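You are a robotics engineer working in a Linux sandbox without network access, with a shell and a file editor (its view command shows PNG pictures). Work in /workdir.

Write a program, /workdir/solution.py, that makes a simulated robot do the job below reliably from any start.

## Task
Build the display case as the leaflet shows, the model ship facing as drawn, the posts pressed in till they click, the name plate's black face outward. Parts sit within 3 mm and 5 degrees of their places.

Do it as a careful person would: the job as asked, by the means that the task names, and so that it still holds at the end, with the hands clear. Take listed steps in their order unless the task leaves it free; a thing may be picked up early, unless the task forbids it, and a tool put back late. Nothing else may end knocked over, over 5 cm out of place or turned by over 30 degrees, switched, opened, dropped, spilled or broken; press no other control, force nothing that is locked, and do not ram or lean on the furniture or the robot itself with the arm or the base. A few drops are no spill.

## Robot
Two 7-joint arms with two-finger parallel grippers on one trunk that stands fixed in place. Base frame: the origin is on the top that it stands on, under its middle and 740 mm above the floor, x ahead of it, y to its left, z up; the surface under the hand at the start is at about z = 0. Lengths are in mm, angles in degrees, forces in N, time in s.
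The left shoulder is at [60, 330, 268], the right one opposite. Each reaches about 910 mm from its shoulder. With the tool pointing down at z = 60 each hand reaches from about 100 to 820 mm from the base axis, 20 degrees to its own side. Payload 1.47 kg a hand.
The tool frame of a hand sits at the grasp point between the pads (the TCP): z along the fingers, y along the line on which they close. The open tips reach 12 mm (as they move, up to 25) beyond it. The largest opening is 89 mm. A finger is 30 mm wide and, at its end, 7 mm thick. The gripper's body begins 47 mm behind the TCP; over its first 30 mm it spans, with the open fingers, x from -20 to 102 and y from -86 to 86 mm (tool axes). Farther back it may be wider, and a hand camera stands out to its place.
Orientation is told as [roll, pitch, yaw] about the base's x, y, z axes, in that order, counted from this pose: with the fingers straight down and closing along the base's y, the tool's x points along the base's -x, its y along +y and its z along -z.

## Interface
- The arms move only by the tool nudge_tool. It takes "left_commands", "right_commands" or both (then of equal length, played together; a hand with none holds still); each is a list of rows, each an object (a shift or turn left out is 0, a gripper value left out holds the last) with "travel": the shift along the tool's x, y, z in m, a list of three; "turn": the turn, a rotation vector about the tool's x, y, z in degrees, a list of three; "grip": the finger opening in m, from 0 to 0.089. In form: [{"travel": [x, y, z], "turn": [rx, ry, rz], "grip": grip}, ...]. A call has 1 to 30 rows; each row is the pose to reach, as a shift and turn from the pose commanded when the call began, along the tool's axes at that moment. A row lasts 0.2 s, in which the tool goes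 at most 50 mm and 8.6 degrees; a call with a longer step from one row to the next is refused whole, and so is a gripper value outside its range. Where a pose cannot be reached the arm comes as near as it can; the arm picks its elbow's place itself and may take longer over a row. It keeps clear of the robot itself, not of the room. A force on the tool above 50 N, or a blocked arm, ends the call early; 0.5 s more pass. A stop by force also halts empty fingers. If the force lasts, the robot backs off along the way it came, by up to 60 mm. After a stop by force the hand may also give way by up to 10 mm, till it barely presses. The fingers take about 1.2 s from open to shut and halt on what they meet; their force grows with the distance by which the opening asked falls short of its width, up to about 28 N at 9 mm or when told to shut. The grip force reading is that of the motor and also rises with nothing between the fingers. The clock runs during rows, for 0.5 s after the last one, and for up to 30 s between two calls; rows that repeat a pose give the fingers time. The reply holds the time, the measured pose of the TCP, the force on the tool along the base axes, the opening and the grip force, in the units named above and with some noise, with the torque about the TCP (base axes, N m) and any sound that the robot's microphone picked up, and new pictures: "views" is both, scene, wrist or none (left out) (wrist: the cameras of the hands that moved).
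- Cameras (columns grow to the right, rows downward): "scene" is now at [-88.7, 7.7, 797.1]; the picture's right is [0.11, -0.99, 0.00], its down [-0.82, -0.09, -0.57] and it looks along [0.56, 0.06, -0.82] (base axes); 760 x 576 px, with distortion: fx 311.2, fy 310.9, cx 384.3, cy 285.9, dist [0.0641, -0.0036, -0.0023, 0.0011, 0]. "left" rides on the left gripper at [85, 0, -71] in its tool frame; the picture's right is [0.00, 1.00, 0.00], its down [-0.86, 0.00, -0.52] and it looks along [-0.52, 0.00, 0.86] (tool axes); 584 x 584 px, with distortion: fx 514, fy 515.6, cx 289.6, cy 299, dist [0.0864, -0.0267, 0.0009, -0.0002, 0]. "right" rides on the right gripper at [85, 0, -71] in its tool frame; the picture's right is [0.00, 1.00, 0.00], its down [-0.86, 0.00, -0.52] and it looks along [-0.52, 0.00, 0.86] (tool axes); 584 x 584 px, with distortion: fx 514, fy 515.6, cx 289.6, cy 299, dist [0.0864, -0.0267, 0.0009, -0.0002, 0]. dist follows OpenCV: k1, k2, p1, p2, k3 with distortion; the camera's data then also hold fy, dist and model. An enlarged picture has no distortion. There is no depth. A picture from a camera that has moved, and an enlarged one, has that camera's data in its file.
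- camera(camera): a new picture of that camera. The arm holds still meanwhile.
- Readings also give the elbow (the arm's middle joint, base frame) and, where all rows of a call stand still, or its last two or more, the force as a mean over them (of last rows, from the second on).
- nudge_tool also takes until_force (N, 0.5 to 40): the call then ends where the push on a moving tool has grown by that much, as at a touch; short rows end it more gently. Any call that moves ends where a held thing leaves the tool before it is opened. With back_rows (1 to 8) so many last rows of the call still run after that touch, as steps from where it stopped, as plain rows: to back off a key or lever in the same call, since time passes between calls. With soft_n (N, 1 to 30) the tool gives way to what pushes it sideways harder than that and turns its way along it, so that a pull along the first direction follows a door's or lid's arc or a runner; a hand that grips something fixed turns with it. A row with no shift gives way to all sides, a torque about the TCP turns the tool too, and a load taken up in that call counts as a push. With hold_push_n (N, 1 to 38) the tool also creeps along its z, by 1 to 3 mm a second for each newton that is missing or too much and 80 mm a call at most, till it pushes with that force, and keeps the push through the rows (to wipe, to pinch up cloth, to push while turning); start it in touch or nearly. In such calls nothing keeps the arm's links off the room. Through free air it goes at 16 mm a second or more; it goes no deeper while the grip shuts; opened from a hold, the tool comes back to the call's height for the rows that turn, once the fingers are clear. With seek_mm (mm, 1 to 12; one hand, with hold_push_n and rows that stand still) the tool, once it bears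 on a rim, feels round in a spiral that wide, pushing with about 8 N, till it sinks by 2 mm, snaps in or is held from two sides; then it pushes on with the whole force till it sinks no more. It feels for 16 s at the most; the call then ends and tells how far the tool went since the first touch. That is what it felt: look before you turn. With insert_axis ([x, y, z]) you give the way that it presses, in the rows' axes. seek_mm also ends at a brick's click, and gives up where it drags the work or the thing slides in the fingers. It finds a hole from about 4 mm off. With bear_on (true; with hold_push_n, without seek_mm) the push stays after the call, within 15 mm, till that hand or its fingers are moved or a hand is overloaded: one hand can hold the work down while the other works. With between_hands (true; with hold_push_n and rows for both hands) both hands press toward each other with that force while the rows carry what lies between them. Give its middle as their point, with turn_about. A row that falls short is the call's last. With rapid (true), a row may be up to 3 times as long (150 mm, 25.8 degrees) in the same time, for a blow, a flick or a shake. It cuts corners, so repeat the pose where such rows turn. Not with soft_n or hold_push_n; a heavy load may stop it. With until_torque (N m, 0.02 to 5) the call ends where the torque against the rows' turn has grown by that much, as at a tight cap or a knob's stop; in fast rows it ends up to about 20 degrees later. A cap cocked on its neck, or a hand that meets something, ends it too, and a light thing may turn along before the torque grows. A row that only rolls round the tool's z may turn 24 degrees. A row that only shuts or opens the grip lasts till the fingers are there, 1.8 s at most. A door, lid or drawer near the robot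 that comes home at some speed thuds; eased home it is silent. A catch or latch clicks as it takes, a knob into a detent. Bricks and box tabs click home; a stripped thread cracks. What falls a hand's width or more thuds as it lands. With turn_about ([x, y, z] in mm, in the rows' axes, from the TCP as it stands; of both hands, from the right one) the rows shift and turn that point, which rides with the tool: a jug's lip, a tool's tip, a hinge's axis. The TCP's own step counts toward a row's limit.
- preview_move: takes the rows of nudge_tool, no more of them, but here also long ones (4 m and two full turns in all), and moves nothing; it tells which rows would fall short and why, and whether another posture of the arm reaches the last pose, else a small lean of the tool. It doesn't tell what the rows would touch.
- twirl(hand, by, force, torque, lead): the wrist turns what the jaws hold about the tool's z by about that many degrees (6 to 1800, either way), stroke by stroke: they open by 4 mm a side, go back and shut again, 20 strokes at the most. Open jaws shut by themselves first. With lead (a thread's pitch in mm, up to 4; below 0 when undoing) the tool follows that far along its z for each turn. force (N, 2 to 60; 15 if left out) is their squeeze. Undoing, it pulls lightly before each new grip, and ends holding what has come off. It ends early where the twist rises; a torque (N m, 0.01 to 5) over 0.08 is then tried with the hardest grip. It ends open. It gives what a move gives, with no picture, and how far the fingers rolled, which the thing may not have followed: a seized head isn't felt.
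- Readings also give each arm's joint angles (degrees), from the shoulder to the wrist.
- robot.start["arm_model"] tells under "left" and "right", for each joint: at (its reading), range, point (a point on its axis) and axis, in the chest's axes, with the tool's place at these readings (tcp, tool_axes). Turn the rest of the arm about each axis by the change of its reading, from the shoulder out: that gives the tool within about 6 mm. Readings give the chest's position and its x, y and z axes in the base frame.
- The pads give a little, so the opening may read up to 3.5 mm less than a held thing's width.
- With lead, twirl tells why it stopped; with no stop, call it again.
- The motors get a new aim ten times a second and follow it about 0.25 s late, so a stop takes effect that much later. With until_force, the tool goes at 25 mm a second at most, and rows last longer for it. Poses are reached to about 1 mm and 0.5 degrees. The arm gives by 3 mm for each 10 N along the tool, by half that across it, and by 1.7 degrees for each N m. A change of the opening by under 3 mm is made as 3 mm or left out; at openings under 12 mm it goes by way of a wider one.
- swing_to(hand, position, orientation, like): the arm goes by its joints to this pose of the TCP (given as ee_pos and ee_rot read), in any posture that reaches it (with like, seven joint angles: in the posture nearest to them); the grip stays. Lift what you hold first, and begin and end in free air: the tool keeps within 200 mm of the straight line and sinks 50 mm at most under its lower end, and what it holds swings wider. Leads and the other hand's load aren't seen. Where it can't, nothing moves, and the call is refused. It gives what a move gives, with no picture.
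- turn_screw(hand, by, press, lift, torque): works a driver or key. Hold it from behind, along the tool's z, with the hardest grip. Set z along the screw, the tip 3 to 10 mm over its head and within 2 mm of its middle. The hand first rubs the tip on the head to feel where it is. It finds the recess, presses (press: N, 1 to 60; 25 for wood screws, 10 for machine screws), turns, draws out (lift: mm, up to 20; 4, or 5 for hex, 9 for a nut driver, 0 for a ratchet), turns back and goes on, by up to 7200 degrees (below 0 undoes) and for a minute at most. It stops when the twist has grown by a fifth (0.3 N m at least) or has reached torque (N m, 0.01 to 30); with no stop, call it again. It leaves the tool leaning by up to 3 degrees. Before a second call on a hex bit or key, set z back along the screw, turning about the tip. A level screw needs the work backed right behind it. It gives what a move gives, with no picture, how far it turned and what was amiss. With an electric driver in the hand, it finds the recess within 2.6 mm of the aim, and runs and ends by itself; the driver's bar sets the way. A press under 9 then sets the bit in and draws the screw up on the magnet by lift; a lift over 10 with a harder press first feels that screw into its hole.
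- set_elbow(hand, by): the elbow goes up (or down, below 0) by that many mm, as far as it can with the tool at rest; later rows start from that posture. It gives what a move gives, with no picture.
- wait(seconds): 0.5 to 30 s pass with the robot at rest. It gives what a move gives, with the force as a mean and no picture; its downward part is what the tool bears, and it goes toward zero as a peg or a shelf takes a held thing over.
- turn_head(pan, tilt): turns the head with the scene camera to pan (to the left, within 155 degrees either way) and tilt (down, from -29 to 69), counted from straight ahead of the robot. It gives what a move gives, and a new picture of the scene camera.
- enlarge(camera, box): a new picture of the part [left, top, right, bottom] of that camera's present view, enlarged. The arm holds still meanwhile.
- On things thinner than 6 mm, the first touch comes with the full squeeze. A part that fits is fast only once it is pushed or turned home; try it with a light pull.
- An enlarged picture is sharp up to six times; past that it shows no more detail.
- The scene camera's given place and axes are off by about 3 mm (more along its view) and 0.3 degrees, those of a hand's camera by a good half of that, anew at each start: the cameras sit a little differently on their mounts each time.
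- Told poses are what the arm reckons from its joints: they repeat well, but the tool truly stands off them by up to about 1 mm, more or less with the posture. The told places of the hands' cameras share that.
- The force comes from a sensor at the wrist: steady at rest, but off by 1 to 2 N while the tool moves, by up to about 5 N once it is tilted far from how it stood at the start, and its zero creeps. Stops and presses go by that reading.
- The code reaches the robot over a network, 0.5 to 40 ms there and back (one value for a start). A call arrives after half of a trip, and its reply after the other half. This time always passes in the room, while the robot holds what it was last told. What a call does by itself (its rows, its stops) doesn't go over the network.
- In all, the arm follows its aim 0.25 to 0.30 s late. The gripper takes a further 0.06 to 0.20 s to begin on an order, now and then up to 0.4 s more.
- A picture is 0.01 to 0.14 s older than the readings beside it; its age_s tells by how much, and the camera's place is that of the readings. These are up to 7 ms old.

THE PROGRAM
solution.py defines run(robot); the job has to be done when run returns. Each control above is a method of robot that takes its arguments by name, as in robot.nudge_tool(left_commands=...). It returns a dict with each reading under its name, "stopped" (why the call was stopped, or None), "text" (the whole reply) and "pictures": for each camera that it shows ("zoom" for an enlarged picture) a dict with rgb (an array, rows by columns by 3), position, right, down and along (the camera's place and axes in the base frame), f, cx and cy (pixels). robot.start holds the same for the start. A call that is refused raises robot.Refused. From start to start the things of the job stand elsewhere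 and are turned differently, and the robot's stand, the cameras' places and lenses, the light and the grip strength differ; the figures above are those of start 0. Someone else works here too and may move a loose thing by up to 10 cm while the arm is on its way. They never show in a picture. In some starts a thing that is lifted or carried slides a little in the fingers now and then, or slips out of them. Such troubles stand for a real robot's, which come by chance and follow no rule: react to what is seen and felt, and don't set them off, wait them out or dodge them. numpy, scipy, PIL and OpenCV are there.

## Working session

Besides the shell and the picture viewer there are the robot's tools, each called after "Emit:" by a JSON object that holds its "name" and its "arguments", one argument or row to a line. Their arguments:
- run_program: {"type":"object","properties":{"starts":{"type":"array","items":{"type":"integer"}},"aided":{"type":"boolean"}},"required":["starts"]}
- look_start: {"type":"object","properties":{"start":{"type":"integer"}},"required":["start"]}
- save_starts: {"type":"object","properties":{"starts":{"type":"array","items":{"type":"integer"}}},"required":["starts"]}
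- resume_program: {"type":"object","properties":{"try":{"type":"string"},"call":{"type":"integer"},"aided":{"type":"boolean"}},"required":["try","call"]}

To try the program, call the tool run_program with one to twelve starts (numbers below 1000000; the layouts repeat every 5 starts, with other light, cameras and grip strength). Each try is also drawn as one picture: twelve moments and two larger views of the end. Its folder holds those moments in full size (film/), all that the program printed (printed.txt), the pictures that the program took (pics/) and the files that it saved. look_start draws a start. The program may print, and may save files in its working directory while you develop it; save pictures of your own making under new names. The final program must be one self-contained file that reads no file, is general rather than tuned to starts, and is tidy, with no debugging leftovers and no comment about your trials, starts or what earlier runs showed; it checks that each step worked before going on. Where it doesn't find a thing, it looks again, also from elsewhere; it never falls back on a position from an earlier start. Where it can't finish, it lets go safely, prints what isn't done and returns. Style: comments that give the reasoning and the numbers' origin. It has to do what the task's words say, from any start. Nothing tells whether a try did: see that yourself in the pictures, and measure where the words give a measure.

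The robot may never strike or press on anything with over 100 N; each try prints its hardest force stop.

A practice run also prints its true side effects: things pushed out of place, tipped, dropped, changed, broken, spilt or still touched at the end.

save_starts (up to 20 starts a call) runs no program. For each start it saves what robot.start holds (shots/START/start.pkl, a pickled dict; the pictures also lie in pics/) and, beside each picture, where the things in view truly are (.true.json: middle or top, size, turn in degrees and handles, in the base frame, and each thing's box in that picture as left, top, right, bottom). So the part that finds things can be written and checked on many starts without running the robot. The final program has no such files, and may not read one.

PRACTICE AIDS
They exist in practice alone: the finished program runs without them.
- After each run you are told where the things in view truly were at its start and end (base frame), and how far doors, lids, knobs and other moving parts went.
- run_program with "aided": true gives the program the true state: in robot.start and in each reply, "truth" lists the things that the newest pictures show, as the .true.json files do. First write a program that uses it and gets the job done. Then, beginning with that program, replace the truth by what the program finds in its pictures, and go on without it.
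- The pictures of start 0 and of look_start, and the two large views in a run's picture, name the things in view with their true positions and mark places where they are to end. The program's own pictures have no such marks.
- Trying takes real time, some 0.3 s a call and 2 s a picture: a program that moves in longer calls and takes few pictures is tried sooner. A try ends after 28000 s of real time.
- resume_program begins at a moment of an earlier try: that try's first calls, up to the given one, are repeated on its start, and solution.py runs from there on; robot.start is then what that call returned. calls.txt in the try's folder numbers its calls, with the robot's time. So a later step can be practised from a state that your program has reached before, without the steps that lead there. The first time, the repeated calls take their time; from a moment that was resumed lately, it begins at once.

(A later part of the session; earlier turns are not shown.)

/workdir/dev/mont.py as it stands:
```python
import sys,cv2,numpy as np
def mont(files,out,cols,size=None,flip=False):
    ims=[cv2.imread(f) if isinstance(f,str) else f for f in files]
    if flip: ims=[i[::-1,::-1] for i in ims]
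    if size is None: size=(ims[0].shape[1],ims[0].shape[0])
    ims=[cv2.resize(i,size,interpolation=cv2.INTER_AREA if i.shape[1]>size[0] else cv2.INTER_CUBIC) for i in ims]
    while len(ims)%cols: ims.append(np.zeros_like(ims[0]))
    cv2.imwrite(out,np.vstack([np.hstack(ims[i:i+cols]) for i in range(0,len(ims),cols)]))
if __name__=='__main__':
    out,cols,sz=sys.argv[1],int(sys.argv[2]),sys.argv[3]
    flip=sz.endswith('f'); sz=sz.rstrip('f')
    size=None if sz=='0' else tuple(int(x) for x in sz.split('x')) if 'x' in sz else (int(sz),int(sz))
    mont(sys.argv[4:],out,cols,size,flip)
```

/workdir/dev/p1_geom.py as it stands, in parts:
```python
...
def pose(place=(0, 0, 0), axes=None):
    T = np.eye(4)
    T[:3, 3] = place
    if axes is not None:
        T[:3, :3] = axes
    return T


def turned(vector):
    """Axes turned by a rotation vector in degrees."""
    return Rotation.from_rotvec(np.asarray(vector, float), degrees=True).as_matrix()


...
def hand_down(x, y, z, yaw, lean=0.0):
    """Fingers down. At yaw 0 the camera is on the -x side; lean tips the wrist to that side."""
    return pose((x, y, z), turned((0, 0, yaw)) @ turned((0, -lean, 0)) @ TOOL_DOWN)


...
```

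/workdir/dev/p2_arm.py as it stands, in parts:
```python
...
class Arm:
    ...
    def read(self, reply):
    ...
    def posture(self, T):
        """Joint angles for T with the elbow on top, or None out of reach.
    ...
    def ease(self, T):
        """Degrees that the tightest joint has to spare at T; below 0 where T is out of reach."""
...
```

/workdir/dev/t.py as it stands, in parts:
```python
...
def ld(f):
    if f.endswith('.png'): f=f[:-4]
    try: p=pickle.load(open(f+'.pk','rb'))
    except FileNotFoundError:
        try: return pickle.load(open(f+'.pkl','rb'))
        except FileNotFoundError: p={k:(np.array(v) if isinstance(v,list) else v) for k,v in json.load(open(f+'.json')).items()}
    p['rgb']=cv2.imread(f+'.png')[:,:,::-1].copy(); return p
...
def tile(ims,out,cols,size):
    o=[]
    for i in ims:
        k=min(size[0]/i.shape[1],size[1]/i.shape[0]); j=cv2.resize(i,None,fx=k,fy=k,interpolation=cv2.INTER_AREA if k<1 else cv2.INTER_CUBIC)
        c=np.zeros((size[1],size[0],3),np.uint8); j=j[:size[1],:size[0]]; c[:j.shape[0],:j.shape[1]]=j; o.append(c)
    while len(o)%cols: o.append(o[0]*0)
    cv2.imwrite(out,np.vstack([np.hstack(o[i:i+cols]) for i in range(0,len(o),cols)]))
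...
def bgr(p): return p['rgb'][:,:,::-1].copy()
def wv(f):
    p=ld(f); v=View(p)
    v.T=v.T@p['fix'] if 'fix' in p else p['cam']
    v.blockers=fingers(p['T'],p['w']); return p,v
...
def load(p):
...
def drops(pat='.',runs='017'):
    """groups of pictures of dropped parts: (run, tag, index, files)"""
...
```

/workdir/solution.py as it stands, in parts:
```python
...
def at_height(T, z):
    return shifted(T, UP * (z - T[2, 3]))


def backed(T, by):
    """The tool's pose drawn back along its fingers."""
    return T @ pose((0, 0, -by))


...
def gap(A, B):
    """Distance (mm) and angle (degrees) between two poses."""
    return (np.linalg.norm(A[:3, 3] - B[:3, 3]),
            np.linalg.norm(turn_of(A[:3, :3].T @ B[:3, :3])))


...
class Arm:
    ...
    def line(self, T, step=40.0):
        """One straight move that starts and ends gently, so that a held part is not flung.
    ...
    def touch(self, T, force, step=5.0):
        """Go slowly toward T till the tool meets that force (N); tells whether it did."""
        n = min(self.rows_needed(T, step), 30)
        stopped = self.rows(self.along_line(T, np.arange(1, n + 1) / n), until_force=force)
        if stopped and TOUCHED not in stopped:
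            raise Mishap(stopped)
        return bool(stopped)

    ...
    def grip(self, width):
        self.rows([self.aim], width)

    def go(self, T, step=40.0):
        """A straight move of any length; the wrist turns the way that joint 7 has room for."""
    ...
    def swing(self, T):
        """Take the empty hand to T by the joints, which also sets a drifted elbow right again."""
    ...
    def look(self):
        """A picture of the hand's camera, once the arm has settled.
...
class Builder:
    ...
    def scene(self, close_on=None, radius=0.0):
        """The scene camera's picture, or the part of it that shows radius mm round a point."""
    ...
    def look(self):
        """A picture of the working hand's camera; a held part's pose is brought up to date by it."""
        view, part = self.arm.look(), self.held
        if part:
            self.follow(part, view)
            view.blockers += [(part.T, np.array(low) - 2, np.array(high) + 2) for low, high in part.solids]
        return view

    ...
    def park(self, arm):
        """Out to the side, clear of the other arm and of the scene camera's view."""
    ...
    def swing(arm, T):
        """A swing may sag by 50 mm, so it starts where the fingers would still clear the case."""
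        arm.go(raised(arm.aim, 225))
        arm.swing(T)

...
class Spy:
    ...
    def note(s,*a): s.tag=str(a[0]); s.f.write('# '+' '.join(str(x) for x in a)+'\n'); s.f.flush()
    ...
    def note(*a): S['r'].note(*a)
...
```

View /workdir/start0/pics/000_scene.png

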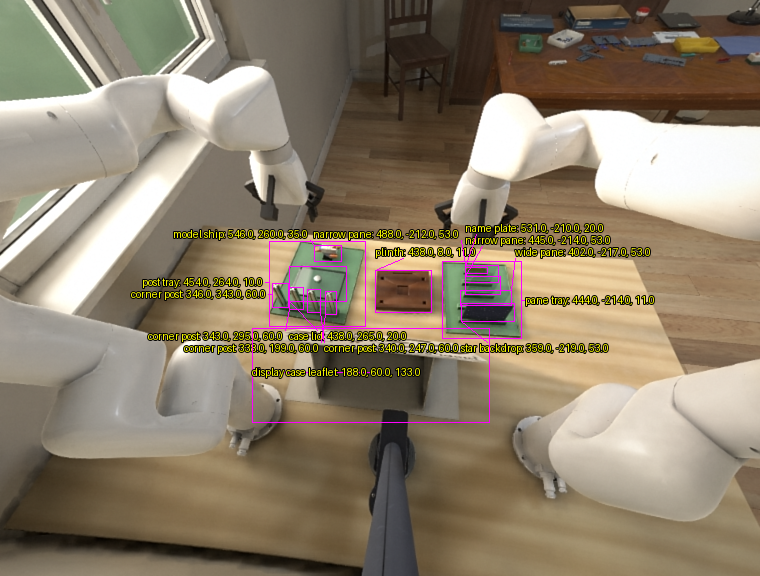

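```bash
cd /workdir; for d in runs/01[1-6]_*; do if grep -q "left the tool" $d/log.txt; then echo == $d; dev/lg $d . 230 | grep -B4 -A1 "left the tool" | grep -v MISHAP | cut -c1-230 | head -14; fi; done
```

```text
== runs/014_start13
#  settle lid [-1.0,-0.0,0.4,-0.1] 0.83
337 l  n=1 [0.3,1.1,4.3] | p=[438.0,262.8,82.7] r=[0.0,-0.1,179.3] F=[0.1,-0.1,0.0] M=[0.02,0.03,-0.01] w=42.1 gf=0.1  
338 l {'until_force': 8} n=8 [-0.1,-0.1,39.9] | p=[437.4,262.5,42.2] r=[0.0,-0.1,179.3] F=[0.2,0.1,0.0] M=[-0.01,0.03,-0.01] w=42.1 gf=0.1  
339 l  n=1 [0.0,0.0,0.0] g=0.0 | p=[437.7,262.5,42.8] r=[0.0,0.3,179.3] F=[0.5,-0.4,0.0] M=[0.13,-0.02,-0.04] w=22.1 gf=27.5  
340 l  n=6 [-0.0,0.0,-20.0] | p=[438.2,262.6,62.9] r=[0.0,0.4,179.3] F=[0.3,-0.1,-0.1] M=[0.03,0.05,0.0] w=0.0 gf=13.2 stopped in row 6 (left hand): the held thing left the tool; the commanded pose is now the measured one 
# recover lid
== runs/015_start13
315 r {'until_force': 8} n=8 [-0.1,-0.0,39.9] | p=[403.9,-205.1,85.8] r=[0.0,0.0,-92.4] F=[-0.2,-0.1,0.5] M=[0.02,-0.03,-0.02] w=22.8 gf=0.1  
316 r  n=1 [0.0,0.0,0.0] g=0.0 | p=[403.8,-205.1,85.6] r=[0.0,0.0,-92.4] F=[-0.4,-0.2,0.3] M=[0.04,-0.02,-0.02] w=2.8 gf=25.2  
317 r  n=6 [-0.0,0.0,-20.0] | p=[404.1,-204.8,106.1] r=[0.0,0.0,-92.4] F=[-0.2,-0.3,-0.1] M=[0.05,-0.01,-0.02] w=2.8 gf=24.7  
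# carry wide pane
318 r  n=7 [0.0,0.0,-120.9] | p=[403.3,-204.9,215.1] r=[0.1,0.1,-92.4] F=[-0.1,-0.4,0.0] M=[0.05,0.0,-0.01] w=0.0 gf=22.4 stopped in row 6 (right hand): the held thing left the tool; the commanded pose is now the measured one 
# recover wide pane
== runs/016_start25
254 r {'until_force': 8} n=8 [-0.1,0.1,40.0] | p=[445.1,-214.3,86.4] r=[0.0,0.3,-87.1] F=[0.2,-0.1,0.3] M=[0.03,0.0,-0.01] w=22.9 gf=0.0  
255 r  n=1 [0.0,0.0,0.0] g=0.0 | p=[445.0,-214.3,86.3] r=[0.0,0.3,-87.1] F=[0.3,0.0,0.3] M=[0.02,0.02,-0.01] w=2.8 gf=20.9  
256 r  n=6 [0.0,-0.0,-20.0] | p=[445.8,-214.5,106.0] r=[0.0,0.3,-87.1] F=[-0.2,0.3,-0.2] M=[-0.04,-0.05,-0.01] w=2.8 gf=21.1  
# carry narrow pane
257 r  n=7 [0.2,-0.0,-120.8] | p=[444.6,-214.8,214.3] r=[0.1,0.3,-87.1] F=[0.0,0.1,0.3] M=[-0.02,0.0,-0.01] w=0.0 gf=19.1 stopped in row 6 (right hand): the held thing left the tool; the commanded pose is now the measured one 
# recover narrow pane
--
417 r {'until_force': 8} n=8 [-0.0,-0.4,39.7] | p=[540.0,-209.3,39.7] r=[0.1,-14.8,-176.9] F=[-0.1,0.5,-0.2] M=[-0.07,-0.05,0.02] w=71.9 gf=0.0  
418 r  n=1 [0.0,0.0,0.0] g=0.0 | p=[540.1,-209.2,40.0] r=[0.1,-14.7,-176.9] F=[0.0,0.6,0.0] M=[-0.07,-0.04,0.01] w=60.1 gf=23.7  
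419 r  n=6 [-5.2,-0.0,-19.3] | p=[540.5,-209.0,60.4] r=[0.1,-14.7,-176.9] F=[0.1,0.4,-0.5] M=[-0.06,-0.03,0.0] w=60.1 gf=23.4  
# carry name plate
420 r  n=8 [-42.7,-0.0,-159.4] | p=[539.8,-209.5,187.4] r=[-0.1,-3.2,-176.8] F=[0.1,-0.2,0.0] M=[0.02,-0.05,-0.02] w=18.0 gf=1.8 stopped in row 6 (right hand): the held thing left the tool; the commanded pose is now the measured o
# recover name plate
== runs/016_start26
343 l {'until_force': 8} n=8 [-0.1,-0.2,40.0] | p=[344.1,-52.0,39.2] r=[0.2,-15.0,145.7] F=[0.0,0.3,-0.3] M=[-0.02,0.01,-0.01] w=71.6 gf=0.0  
344 l  n=1 [0.0,0.0,0.0] g=0.0 | p=[344.4,-51.6,39.5] r=[0.2,-14.9,145.7] F=[0.0,0.5,0.4] M=[-0.03,0.02,-0.01] w=60.0 gf=27.2  
345 l  n=6 [-5.2,0.0,-19.3] | p=[344.3,-51.3,60.4] r=[0.2,-14.9,145.7] F=[0.1,0.5,-0.7] M=[-0.04,0.03,0.01] w=60.0 gf=27.0  
# carry name plate
346 l  n=8 [-42.8,0.3,-159.5] | p=[344.3,-52.0,187.0] r=[-0.1,-3.5,145.4] F=[-0.2,0.8,-0.4] M=[-0.12,-0.02,0.0] w=10.4 gf=1.3 stopped in row 6 (left hand): the held thing left the tool; the commanded pose is now the measured one 
# recover name plate
== runs/016_start34
249 r  n=1 [0.0,0.0,0.0] g=0.0 | p=[444.3,-222.7,86.3] r=[-0.1,0.0,-93.7] F=[-0.2,0.1,0.4] M=[0.0,-0.02,0.01] w=2.7 gf=24.7  
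250 r  n=6 [-0.0,0.0,-20.0] | p=[444.9,-222.6,107.2] r=[-0.1,0.0,-93.7] F=[-0.1,-0.1,-0.2] M=[0.01,-0.01,0.01] w=2.7 gf=25.3  
# carry narrow pane
251 r  n=7 [-0.1,0.1,-120.5] | p=[444.5,-222.3,227.7] r=[0.0,0.0,-93.7] F=[-0.5,-0.1,0.3] M=[0.03,-0.07,0.01] w=0.0 gf=6.6  ['heard: thud']
252 r  n=14 [214.9,-37.0,0.1] | p=[443.9,-221.0,227.0] r=[0.0,0.0,-94.5] F=[-0.2,-0.3,0.4] M=[0.05,-0.03,0.01] w=0.0 gf=22.7 stopped in row 1 (right hand): the held thing left the tool; the commanded pose is now the measured one 
# recover narrow pane
```

```bash
cd /workdir; dev/sm 015 016 | cut -c1-200
```

```text
015_start12 399 calls; low: settle ship=0.54 follow ship=0.53 settle plinth=0.49 fit still_there=0.25 settle post=0.51 follow name=0.50
  @69 slide ship [-2.6, 0.6, 2.0] [0.1, -3.4, 0.0] 0.52 best 0.53
  @77 insert ship short 4.7
  @292 insert narrow pane short 6.5
  @326 insert wide pane short 7.8
015_start13 377 calls; low: fit still_there=0.14
  @142 slide post [0.8, 0.1, -1.9] [0.2, -0.7, 0.0] 0.54 best 0.67
  @149 insert post short 3.2
  @177 slide post [0.8, -0.0, -1.6] [0.1, -0.7, 0.0] 0.53 best 0.64
  @180 insert post short 3.5
  @242 insert star backdrop short 3.1
  @318 carry wide pane: stopped in row 6 (right hand): the held thing left the tool; the commanded pose is now the measured one
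  @333 pick wide pane: the fingers closed to 0.0 mm, not on the wide pane
  @348 pick wide pane: the fingers closed to 0.0 mm, not on the wide pane
  @362 pick wide pane: the fingers closed to 0.0 mm, not on the wide pane
015_start16 391 calls; low: settle ship=0.07 fit still_there=0.48 follow name=0.50
  @52 pick ship: the ship is not where it was
  @60 pick ship: the left hand cannot reach [746. 373. 225.]
  @378 insert name plate short 7.6
  @383 slide name plate [-2.0, -0.0, 0.1] [0.0, -6.0, -0.0] 0.41 best 0.50
015_start17 381 calls; low: 
  @367 insert name plate short 4.8
  @375 inspect name plate: stopped in row 7 (right hand): the arm was blocked (upper arm on something outside); the commanded pose is now the measured one
015_start18 413 calls; low: settle ship=0.06 fit still_there=0.31 settle post=0.53 follow name=0.49
  @57 pick ship: the ship is not where it was
  @142 slide post [0.4, -0.0, -1.8] [0.1, -0.6, -0.0] 0.54 best 0.70
  @202 slide post [0.9, -0.0, -1.7] [0.1, -0.7, 0.0] 0.50 best 0.60
  @208 insert post short 3.1
  @270 insert narrow pane short 21.0
  @331 insert wide pane short 6.2
  @400 insert name plate short 7.8
  @405 slide name plate [-1.6, 0.1, 0.4] [-0.0, -3.9, 0.0] 0.49 best 0.49
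015_start19 436 calls; low: settle plinth=0.00 fit still_there=0.51 fit inspect=0.19 settle post=0.49 follow post=0.54 settle lid=0.14 follow lid=0.30
  @105 insert post short 3.3
  @129 slide post [1.4, 0.2, -1.9] [-0.0, -0.4, 0.0] 0.30 best 0.69
  @135 insert post short 3.3
  @158 slide post [1.1, 0.0, -1.8] [0.1, -0.4, -0.0] 0.36 best 0.54
  @164 insert post short 3.3
  @332 slide lid [2.0, 0.1, 1.0] [0.1, 7.0, -0.5] 0.30 best 0.40
  @340 insert lid short 7.1
  @342 slide lid [2.9, 0.3, -1.5] [-0.1, 5.2, 0.1] 0.23 best 0.34
  @345 insert lid: the lid stops 8 mm over its seat
  @360 insert lid short 8.3
  @365 slide lid [-7.6, -0.1, 6.2] [-0.0, -0.6, -0.1] 0.17 best 0.34
  @365 insert lid: the lid stops 3 mm over its seat
  @380 insert lid short 3.4
  @393 inspect lid: the lid is not seen in its seat
015_start20 397 calls; low: fit still_there=0.15
  @108 insert post short 3.1
  @391 inspect name plate: the right hand cannot reach [574.  20. 225.]
  @393 inspect name plate: the right hand cannot reach [574.  20. 225.]
  @395 inspect name plate: the right hand cannot reach [574.  20. 225.]
  @396 inspect name plate: the right hand cannot reach [574.  20. 225.]
015_start21 392 calls; low: fit still_there=0.17
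  @65 slide ship [1.6, -0.0, 0.4] [-0.0, 2.3, -0.1] 0.59 best 0.59
  @258 insert narrow pane short 5.4
  @377 insert name plate short 6.5
015_start22 388 calls; low: fit still_there=0.41 fit inspect=0.31 settle name=0.32 follow name=0.51
  @132 slide post [0.7, 0.1, -2.0] [-0.1, -0.6, -0.0] 0.53 best 0.70
  @162 slide post [0.6, -0.0, -2.2] [-0.0, -0.9, -0.0] 0.50 best 0.63
  @168 insert post short 3.6
  @192 slide post [0.8, 0.1, -1.6] [-0.1, -0.7, -0.0] 0.52 best 0.60
  @370 insert name plate short 7.5
015_start23 401 calls; low: fit still_there=0.12 fit inspect=0.50 follow post=0.50 settle name=0.50
  @131 slide post [1.1, 0.1, -2.0] [0.0, -0.7, -0.0] 0.51 best 0.58
  @138 insert post short 3.7
  @162 slide post [0.8, 0.1, -1.9] [0.0, -0.8, 0.0] 0.53 best 0.60
  @168 insert post short 3.5
016_start24 409 calls; low: fit still_there=0.09
  @108 insert post short -2.4
  @337 insert wide pane short 6.4
016_start25 428 calls; low: fit still_there=0.20 settle lid=0.00 follow name=0.14
  @109 insert post short -5.6
  @140 insert post short -8.7
  @202 insert post short -8.7
  @236 insert star backdrop short 8.4
  @257 carry narrow pane: stopped in row 6 (right hand): the held thing left the tool; the commanded pose is now the measured one
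  @286 insert narrow pane short 11.2
  @321 insert narrow pane short 6.5
  @367 pick lid: the lid is not where it was
  @420 carry name plate: stopped in row 6 (right hand): the held thing left the tool; the commanded pose is now the measured one
016_start26 354 calls; low: settle ship=0.45 follow name=0.19
  @346 carry name plate: stopped in row 6 (left hand): the held thing left the tool; the commanded pose is now the measured one
016_start27 429 calls; low: fit still_there=0.32 settle post=0.54
  @106 insert post short -6.9
  @137 insert post short -6.0
  @168 insert post short -6.6
  @198 insert post short -2.8
  @229 insert star backdrop short 7.0
  @264 insert narrow pane: the narrow pane stops 91 mm over its seat
  @279 insert narrow pane: the narrow pane stops 90 mm over its seat
  @292 insert narrow pane: the narrow pane stops 90 mm over its seat
  @332 insert narrow pane short 6.1
016_start28 395 calls; low: fit still_there=0.28
  @173 insert post short -2.3
016_start29 375 calls; low: fit still_there=0.36

016_start30 379 calls; low: fit still_there=0.30
  @107 insert post short -2.2
  @166 insert post short -2.1
  @198 insert post short -2.7
016_start31 377 calls; low: fit still_there=0.34
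  @156 insert post short -7.8
  @187 insert post short -7.1
  @246 insert narrow pane short 3.3
  @281 insert narrow pane short 6.7
016_start32 371 calls; low: fit still_there=0.15

016_start33 390 calls; low: fit still_there=0.18

016_start34 363 calls; low: fit still_there=0.50
  @112 insert post short -2.7
  @143 insert post short -3.5
  @173 insert post short -3.7
  @203 insert post short -3.6
  @252 carry narrow pane: stopped in row 1 (right hand): the held thing left the tool; the commanded pose is now the measured one
  @265 pick narrow pane: the fingers closed to 0.0 mm, not on the narrow pane
  @279 pick narrow pane: the fingers closed to 0.0 mm, not on the narrow pane
  @293 pick narrow pane: the fingers closed to 0.0 mm, not on the narrow pane
  @307 pick narrow pane: the fingers closed to 0.0 mm, not on the narrow pane
  @321 pick narrow pane: the fingers closed to 0.0 mm, not on the narrow pane
  @335 pick narrow pane: the fingers closed to 0.0 mm, not on the narrow pane
  @349 pick narrow pane: the fingers closed to 0.0 mm, not on the narrow pane
016_start35 380 calls; low: fit still_there=0.21
```

```bash
cd /workdir; cat > /tmp/d2.py <<'E'
exec(open('/workdir/dev/t.py').read())
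ims=[]
for o in drops('.'):
    if (o[0][-1],o[2]) in (('3',8),('5',7),('3',10)):
        ims+=[bgr(ld(f)) for f in o[-1]]
tile(ims,'/tmp/a.png',3,(500,500))
E
python3 /tmp/d2.py
```

```text
(no output)
```

View /tmp/a.png

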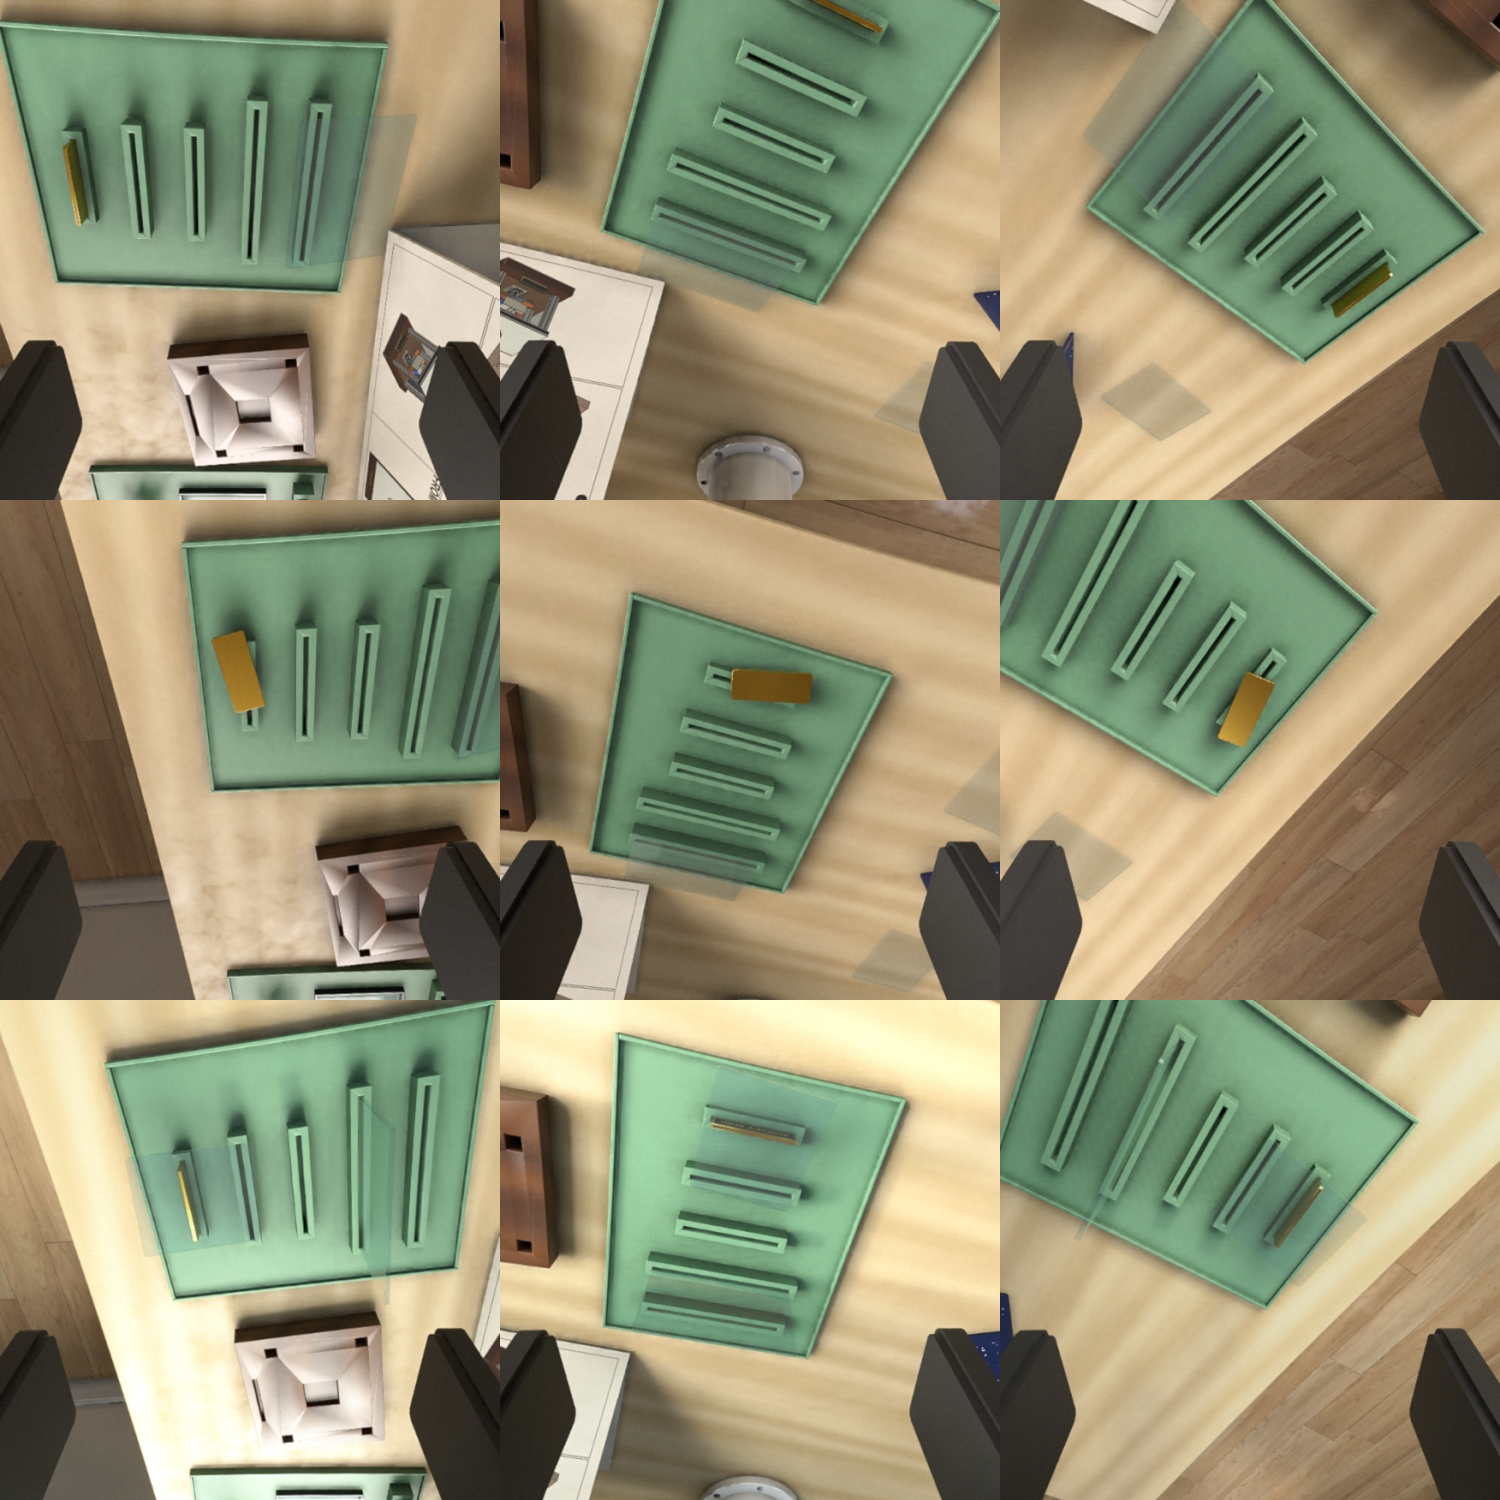

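```bash
cd /workdir; cat > /tmp/d3.py <<'E'
exec(open('/workdir/dev/t.py').read())
ims=[]
def chroma(v,s=1.3):
    level = cv2.GaussianBlur(np.log(v.rgb + 20), (0, 0), s)
    level = level-level.mean(2,keepdims=True)
    dx, dy = (cv2.Sobel(level, -1, *d) / 8 for d in ((1, 0), (0, 1)))
    flow = np.dstack([(dx * dx - dy * dy).mean(2), (2 * dx * dy).mean(2)])
    flow = cv2.GaussianBlur(flow, (0, 0), 1.0)
    m=np.sqrt(np.linalg.norm(flow,axis=2))
    return cv2.cvtColor(np.uint8(np.clip(m/0.008,0,1)*255),cv2.COLOR_GRAY2BGR)
for o in drops('.'):
    if (o[0][-1],o[2]) in (('3',8),('5',7),('6',3)):
        ims+=[chroma(wv(f)[1]) for f in o[-1]]
tile(ims,'/tmp/a.png',3,(450,450))
E
python3 /tmp/d3.py
```

```text
(no output)
```

View /tmp/a.png

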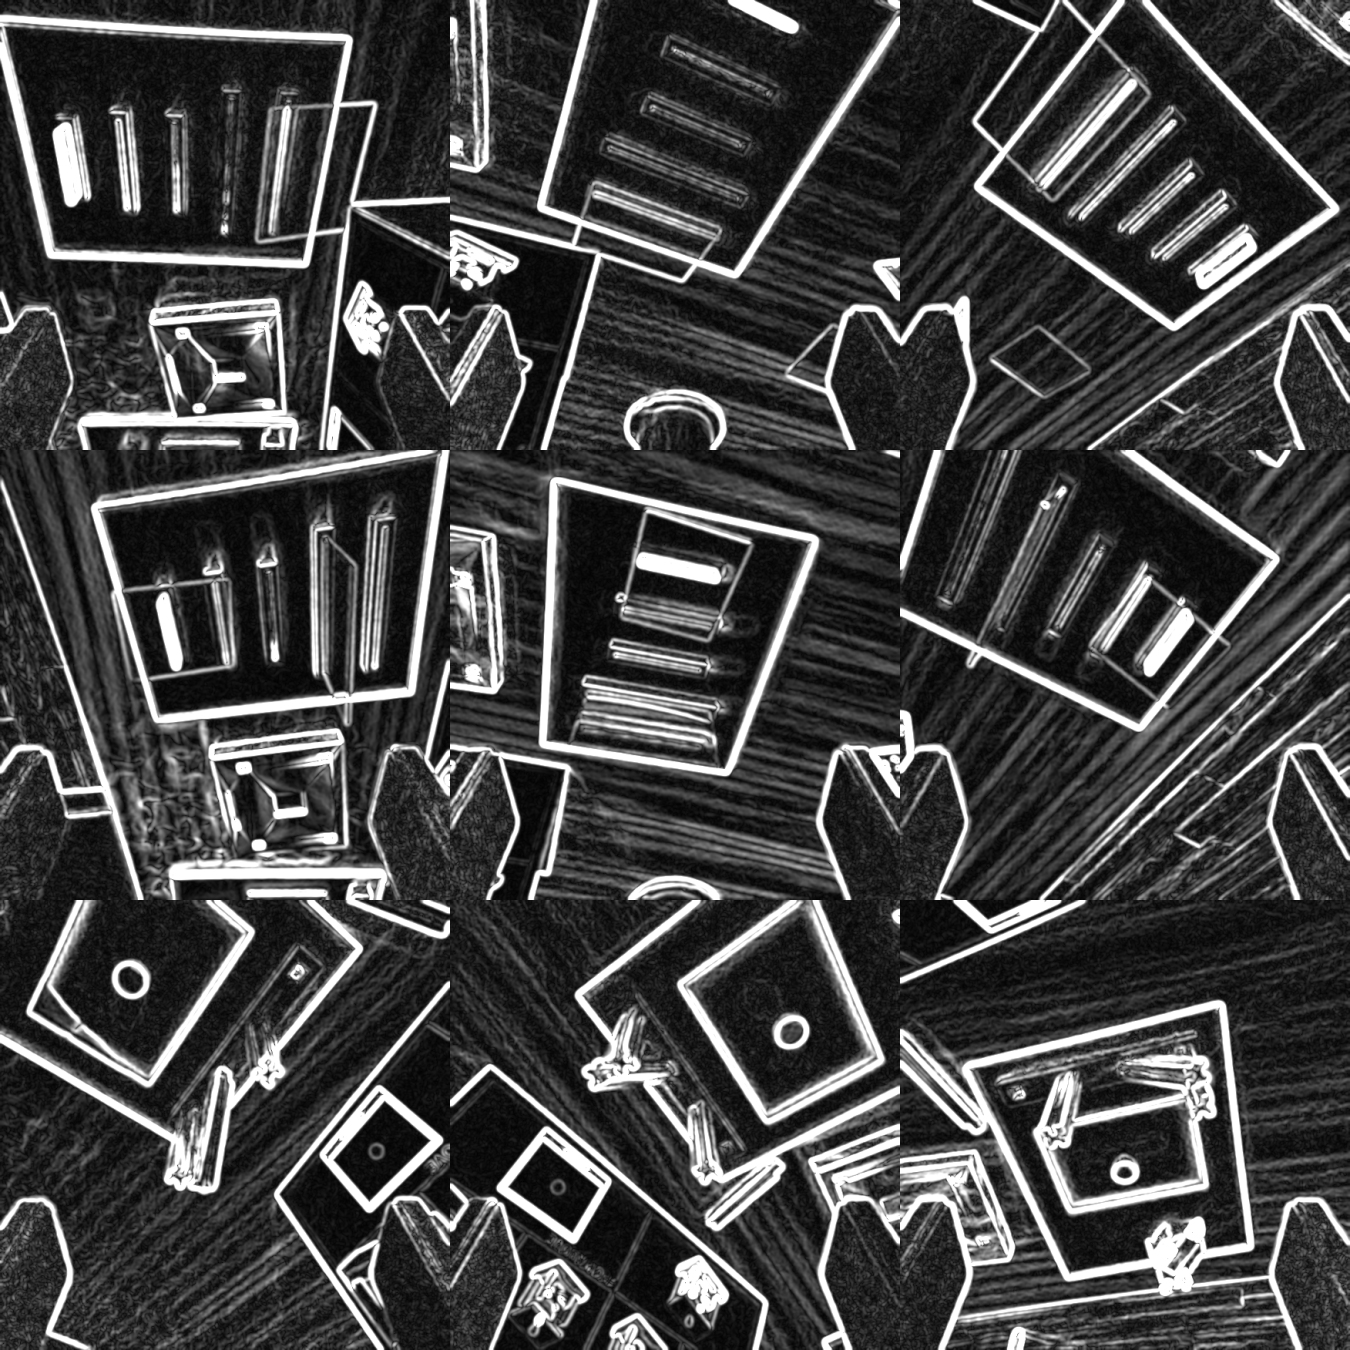

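```bash
cd /workdir; cat > /tmp/k1.py <<'E'
exec(open('/workdir/dev/t.py').read())
class R: start=pickle.load(open('/workdir/shots/0/start.pkl','rb'))
L,Rr=Arm(R,'left'),Arm(R,'right')
print(L.range.T); print(Rr.range.T); print(L.points); print(L.axes); print(L.tool0[:3,3])
for H in ((480,0,400),(520,0,380),(560,0,330)):
  print(H)
  for tilt in (45,90):
    for roll in (0,90,180,270):
        out=[]
        for A in (L,Rr):
            T=pose(H,turned((-A.sign*tilt,0,0))@hand_down(0,0,0,roll)[:3,:3])
            q=A.posture(T); out.append(None if q is None else np.round(q).astype(int).tolist()); out.append(round(A.ease(T)))
        print(tilt,roll,out)
E
python3 /tmp/k1.py; cat dev/x1.py | head -20
```

```text
[[-175. -116. -175.   -3. -175.  -95. -175.]
 [ 175.  118.  175.  181.  175.  178.  175.]]
[[-175. -116. -175.   -3. -175.  -95. -175.]
 [ 175.  118.  175.  181.  175.  178.  175.]]
[[ 60.07 329.79 268.  ]
 [ 60.07 329.79 268.  ]
 [ 15.   482.7  513.9 ]
 [ 62.99 469.69 530.8 ]
 [380.86 320.52 526.5 ]
 [380.86 320.52 526.5 ]
 [446.16 281.61 429.5 ]]
[[ 0.    0.   -1.  ]
 [ 0.96  0.28  0.  ]
 [ 0.15 -0.52 -0.84]
 [ 0.38  0.82 -0.44]
 [-0.84  0.5   0.21]
 [ 0.51  0.86  0.  ]
 [ 0.   -0.    1.  ]]
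[446.16 281.71 279.7 ]
(480, 0, 400)
45 0 [[38, -6, -14, 108, 44, 64, -171], 4, [38, -6, -14, 108, 44, 64, -171], 4]
45 90 [[38, -6, -14, 108, 44, 64, -81], 64, [38, -6, -14, 108, 44, 64, 99], 64]
45 180 [[38, -6, -14, 108, 44, 64, 9], 64, [38, -6, -14, 108, 44, 64, 9], 64]
45 270 [[38, -6, -14, 108, 44, 64, 99], 64, [38, -6, -14, 108, 44, 64, -81], 64]
90 0 [[38, -3, -24, 126, 96, 78, 146], 29, [38, -3, -24, 126, 96, 78, 146], 29]
90 90 [[38, -3, -24, 126, 96, 78, -124], 51, [38, -3, -24, 126, 96, 78, 56], 55]
90 180 [[38, -3, -24, 126, 96, 78, -34], 55, [38, -3, -24, 126, 96, 78, -34], 55]
90 270 [[38, -3, -24, 126, 96, 78, 56], 55, [38, -3, -24, 126, 96, 78, -124], 51]
(520, 0, 380)
45 0 [[36, 2, -15, 102, 47, 65, -175], 0, [36, 2, -14, 102, 47, 65, -175], 0]
45 90 [[36, 2, -15, 102, 47, 65, -85], 56, [36, 2, -14, 102, 47, 65, 95], 56]
45 180 [[36, 2, -15, 102, 47, 65, 5], 56, [36, 2, -14, 102, 47, 65, 5], 56]
45 270 [[36, 2, -15, 102, 47, 65, 95], 56, [36, 2, -14, 102, 47, 65, -85], 56]
90 0 [[36, 6, -25, 119, 98, 83, 145], 30, [36, 6, -25, 119, 98, 83, 145], 30]
90 90 [[36, 6, -25, 119, 98, 83, -125], 50, [36, 6, -25, 119, 98, 83, 55], 52]
90 180 [[36, 6, -25, 119, 98, 83, -35], 52, [36, 6, -25, 119, 98, 83, -35], 52]
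90 270 [[36, 6, -25, 119, 98, 83, 55], 52, [36, 6, -25, 119, 98, 83, -125], 50]
(560, 0, 330)
45 0 [[33, 10, -15, 99, 51, 64, 178], -3, [33, 11, -15, 99, 51, 64, 178], -3]
45 90 [[33, 10, -15, 99, 51, 64, -92], 48, [33, 11, -15, 99, 51, 64, 88], 47]
45 180 [[33, 10, -15, 99, 51, 64, -2], 48, [33, 11, -15, 99, 51, 64, -2], 47]
45 270 [[33, 10, -15, 99, 51, 64, 88], 48, [33, 11, -15, 99, 51, 64, -92], 47]
90 0 [[33, 18, -26, 113, 102, 88, 141], 34, [33, 18, -26, 113, 102, 88, 141], 34]
90 90 [[33, 18, -26, 113, 102, 88, -129], 40, [33, 18, -26, 113, 102, 88, 51], 40]
90 180 [[33, 18, -26, 113, 102, 88, -39], 40, [33, 18, -26, 113, 102, 88, -39], 40]
90 270 [[33, 18, -26, 113, 102, 88, 51], 40, [33, 18, -26, 113, 102, 88, -129], 40]
def plinth(eye): return box_edges((-80,-67,0),(80,67,22),eye),[]
def stow(A): return hand_down(450,A.sign*420,330,180)
def run(robot):
    try: job(robot)
    except Failed as e: print(e)
def job(robot):
    robot=Spy(robot); note=robot.note
    L,R=Arm(robot,'left'),Arm(robot,'right')
    for A in (L,R):
        A.line(at_height(A.T,340)); A.swing(stow(A))
    d=robot.camera(camera='scene'); save('scene',d['pictures']['scene'],truth=d['truth'])
    P=true(d,'plinth')[0]
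    uv=View(d['pictures']['scene']).pixels([t['centre'] for t in d['truth'] if 'tray' in t['name']]); c=uv.mean(0)
    z=robot.enlarge(camera='scene',box=[int(max(x,0)) for x in (c[0]-152,c[1]-115,c[0]+152,c[1]+115)]); save('scenez',z['pictures']['zoom'],truth=d['truth'])
    def calib(A):
        nonlocal P
        note('cal'); vs=[]; t=true(robot.camera(camera='scene'),'plinth'); P=t[0] if t else P
        y0=np.degrees(np.arctan2(*(P[:2,3]-A.shoulder[:2])[::-1]))+180
        for a in (-110,0,110):
            A.go(hand_down(P[0,3],P[1,3],190,y0+a)); vs.append(A.look())
```

```bash
cd /workdir; cat > dev/x3.py <<'E'

def _x3():
    def build(self):
        R=self.robot; L,Rr=self.arms; H=np.array([500.,0,420])
        for arm in self.arms:
            arm.go(at_height(arm.aim, 340)); self.park(arm)
        def at(A,tilt,roll,back): return backed(pose(H,turned((-A.sign*tilt,0,0))@hand_down(0,0,0,roll)[:3,:3]),back)
        def shot(tag):
            R.note(tag); self.scene(H,170); L.look(); Rr.look()
        # side views of the left hand, open and shut
        L.swing(at(L,90,180,20))
        for w in (89,23,0):
            L.grip(w); self.scene(H+(0,90,0),130)
        L.swing(at(L,90,90,20))
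        for w in (0,89):
            L.grip(w); self.scene(H+(0,90,0),130)
        for (tl,rl,wl,bl),(tr,rr,wr,br) in (((45,90,60,21),(45,180,3,25)),((45,90,60,21),(45,270,3,25)),((45,90,60,21),(45,90,3,25)),((90,180,60,21),(90,90,3,25))):
            L.grip(wl); Rr.grip(wr+20)
            L.swing(at(L,tl,rl,bl)); Rr.swing(at(Rr,tr,rr,br+90))
            try:
                print('touch',Rr.touch(at(Rr,tr,rr,br),5), gap(Rr.T,at(Rr,tr,rr,br)))
            except Mishap as m: print(m)
            shot('pair %d %d'%(rl,rr))
            Rr.line(at(Rr,tr,rr,br+120))
    Builder.build=build
_x3()
E
dev/mk; cat dev/x3.py >> solution.py
```

```text
(no output)
```

Emit:
{"name": "run_program", "arguments": {
  "starts": [0],
  "aided": true
}}

```text
start 0: the program crashed; ended at 37 s after 31 calls; force stops 0; side effects: none; picture: runs/018_start0/film.png
truly, at the start (base frame, mm): plinth middle [438.0, 8.0, 11.0], turned 95.0 degrees; star backdrop middle [359.0, -219.0, 53.0], turned 93.0 degrees; wide pane middle [402.0, -217.0, 53.0], turned 93.0 degrees; narrow pane middle [445.0, -214.0, 53.0], turned 93.0 degrees; narrow pane middle [488.0, -212.0, 53.0], turned 93.0 degrees; name plate middle [531.0, -210.0, 20.0], turned 93.0 degrees; model ship middle [546.0, 260.0, 35.0], turned 87.0 degrees; case lid middle [438.0, 265.0, 20.0], turned 87.0 degrees; corner post middle [338.0, 199.0, 60.0], turned 87.0 degrees; corner post middle [340.0, 247.0, 60.0], turned 87.0 degrees; corner post middle [343.0, 295.0, 60.0], turned 87.0 degrees; corner post middle [346.0, 343.0, 60.0], turned 87.0 degrees; pane tray middle [444.0, -214.0, 11.0], turned 93.0 degrees; post tray middle [454.0, 264.0, 10.0], turned 87.0 degrees; display case leaflet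 middle [188.0, 60.0, 133.0], turned 90.0 degrees
truly, at the end (base frame, mm): plinth middle [438.0, 8.0, 11.0], turned 95.0 degrees; star backdrop middle [359.0, -219.0, 53.0], turned 93.0 degrees; wide pane middle [402.0, -217.0, 53.0], turned 93.0 degrees; narrow pane middle [445.0, -214.0, 53.0], turned 93.0 degrees; narrow pane middle [488.0, -212.0, 53.0], turned 93.0 degrees; name plate middle [531.0, -210.0, 20.0], turned 93.0 degrees; model ship middle [546.0, 260.0, 35.0], turned 87.0 degrees; case lid middle [438.0, 265.0, 20.0], turned 87.0 degrees; corner post middle [338.0, 199.0, 60.0], turned 87.0 degrees; corner post middle [340.0, 247.0, 60.0], turned 87.0 degrees; corner post middle [343.0, 295.0, 60.0], turned 87.0 degrees; corner post middle [346.0, 343.0, 60.0], turned 87.0 degrees
solution.py:1153: UserWarning: Gimbal lock detected. Setting third angle to zero since it is not possible to uniquely determine all angles.
  builder.build()
touch False (np.float64(0.4052168992123977), np.float64(0.09999999999999305))
Traceback (most recent call last):
  File "solution.py", line 1236, in run
    S['r']=Spy(robot); t=time.process_time(); r0(S['r']); rem('cpu %.0f'%(time.process_time()-t))
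                                              ~~^^^^^^^^
  File "solution.py", line 1153, in run
    builder.build()
    ~~~~~~~~~~~~~^^
  File "solution.py", line 1260, in build
    shot('pair %d %d'%(rl,rr))
    ~~~~^^^^^^^^^^^^^^^^^^^^^^
  File "solution.py", line 1246, in shot
    R.note(tag); self.scene(H,170); L.look(); Rr.look()
                                    ~~~~~~^^
  File "solution.py", line 1202, in w
    if after: after(r,self,*a,**k)
              ~~~~~^^^^^^^^^^^^^^^
  File "solution.py", line 1211, in looked
    world={p.name+str(i):p.T for i,p in enumerate([S['b'].plinth,S['b'].post_tray,S['b'].pane_tray,*S['b'].parts])})
                         ^^^
  File "solution.py", line 680, in T
    return self.local if self.holder is None else self.holder.T @ self.local
                                                  ~~~~~~~~~~~~~~^~~~~~~~~~~~
ValueError: matmul: Input operand 0 does not have enough dimensions (has 0, gufunc core with signature (n?,k),(k,m?)->(n?,m?) requires 1)
```

```bash
cd /workdir; sed -i 's/^        R=self.robot; L,Rr=self.arms; H=np.array(\[500.,0,420\])/&; self.post_tray.local=self.pane_tray.local=np.eye(4)/' dev/x3.py; dev/mk; cat dev/x3.py >> solution.py
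```

```text
(no output)
```

Emit:
{"name": "run_program", "arguments": {
  "starts": [0],
  "aided": true
}}

```text
start 0: the program ran to its end; ended at 85 s after 70 calls; force stops 0; side effects: none; picture: runs/019_start0/film.png
truly, at the start (base frame, mm): plinth middle [438.0, 8.0, 11.0], turned 95.0 degrees; star backdrop middle [359.0, -219.0, 53.0], turned 93.0 degrees; wide pane middle [402.0, -217.0, 53.0], turned 93.0 degrees; narrow pane middle [445.0, -214.0, 53.0], turned 93.0 degrees; narrow pane middle [488.0, -212.0, 53.0], turned 93.0 degrees; name plate middle [531.0, -210.0, 20.0], turned 93.0 degrees; model ship middle [546.0, 260.0, 35.0], turned 87.0 degrees; case lid middle [438.0, 265.0, 20.0], turned 87.0 degrees; corner post middle [338.0, 199.0, 60.0], turned 87.0 degrees; corner post middle [340.0, 247.0, 60.0], turned 87.0 degrees; corner post middle [343.0, 295.0, 60.0], turned 87.0 degrees; corner post middle [346.0, 343.0, 60.0], turned 87.0 degrees; pane tray middle [444.0, -214.0, 11.0], turned 93.0 degrees; post tray middle [454.0, 264.0, 10.0], turned 87.0 degrees; display case leaflet middle [188.0, 60.0, 133.0], turned 90.0 degrees
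truly, at the end (base frame, mm): plinth middle [438.0, 8.0, 11.0], turned 95.0 degrees; star backdrop middle [359.0, -219.0, 53.0], turned 93.0 degrees; wide pane middle [402.0, -217.0, 53.0], turned 93.0 degrees; narrow pane middle [445.0, -214.0, 53.0], turned 93.0 degrees; narrow pane middle [488.0, -212.0, 53.0], turned 93.0 degrees; name plate middle [531.0, -210.0, 20.0], turned 93.0 degrees; model ship middle [546.0, 260.0, 35.0], turned 87.0 degrees; case lid middle [438.0, 265.0, 20.0], turned 87.0 degrees; corner post middle [338.0, 199.0, 60.0], turned 87.0 degrees; corner post middle [340.0, 247.0, 60.0], turned 87.0 degrees; corner post middle [343.0, 295.0, 60.0], turned 87.0 degrees; corner post middle [346.0, 343.0, 60.0], turned 87.0 degrees; pane tray middle [444.0, -214.0, 11.0], turned 93.0 degrees
solution.py:1153: UserWarning: Gimbal lock detected. Setting third angle to zero since it is not possible to uniquely determine all angles.
  builder.build()
touch False (np.float64(0.44452111042004394), np.float64(0.316227729893642))
touch True (np.float64(5.619550928415682), np.float64(0.8677757035720655))
touch False (np.float64(1.0070753375032704), np.float64(0.22960983554301118))
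touch False (np.float64(1.513274595042133), np.float64(0.3605550008177723))
```

```bash
cd /workdir; ls runs/019_start0/*.png; dev/lg runs/019_start0 'until|pair' 250; python3 dev/mont.py /tmp/a.png 3 500 $(ls runs/019_start0/s*.png)
```

```text
runs/019_start0/film.png
runs/019_start0/s009.png
runs/019_start0/s012.png
runs/019_start0/s015.png
runs/019_start0/s019.png
runs/019_start0/s022.png
runs/019_start0/s029.png
runs/019_start0/s041.png
runs/019_start0/s053.png
runs/019_start0/s065.png
runs/019_start0/v031.png
runs/019_start0/v033.png
runs/019_start0/v043.png
runs/019_start0/v045.png
runs/019_start0/v055.png
runs/019_start0/v057.png
runs/019_start0/v067.png
runs/019_start0/v069.png
27 r {'until_force': 5} n=18 [0.7,0.1,89.9] | p=[500.4,-17.5,437.6] r=[-45.0,-0.1,179.7] F=[-0.1,0.5,0.0] M=[-0.05,-0.02,-0.02] w=23.6 gf=0.0  
# pair 90 180
39 r {'until_force': 5} n=18 [-0.1,0.4,89.6] | p=[500.7,-21.2,442.0] r=[-0.1,45.8,-90.4] F=[0.1,0.1,-0.1] M=[-0.01,0.01,0.01] w=23.6 gf=0.0 stopped in row 18 (right hand): the force on the tool changed by as much as was asked (hand on the other arm);
# pair 90 270
51 r {'until_force': 5} n=19 [0.6,0.0,90.4] | p=[499.4,-17.9,436.9] r=[-0.3,-45.0,90.3] F=[0.0,0.2,-0.1] M=[-0.01,0.01,0.0] w=23.6 gf=0.1  
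# pair 90 90
63 r {'until_force': 5} n=19 [0.6,0.7,90.0] | p=[498.8,-24.8,419.1] r=[80.3,-89.7,9.9] F=[0.3,0.1,0.0] M=[0.01,-0.02,0.03] w=23.6 gf=0.1  
# pair 180 90
```

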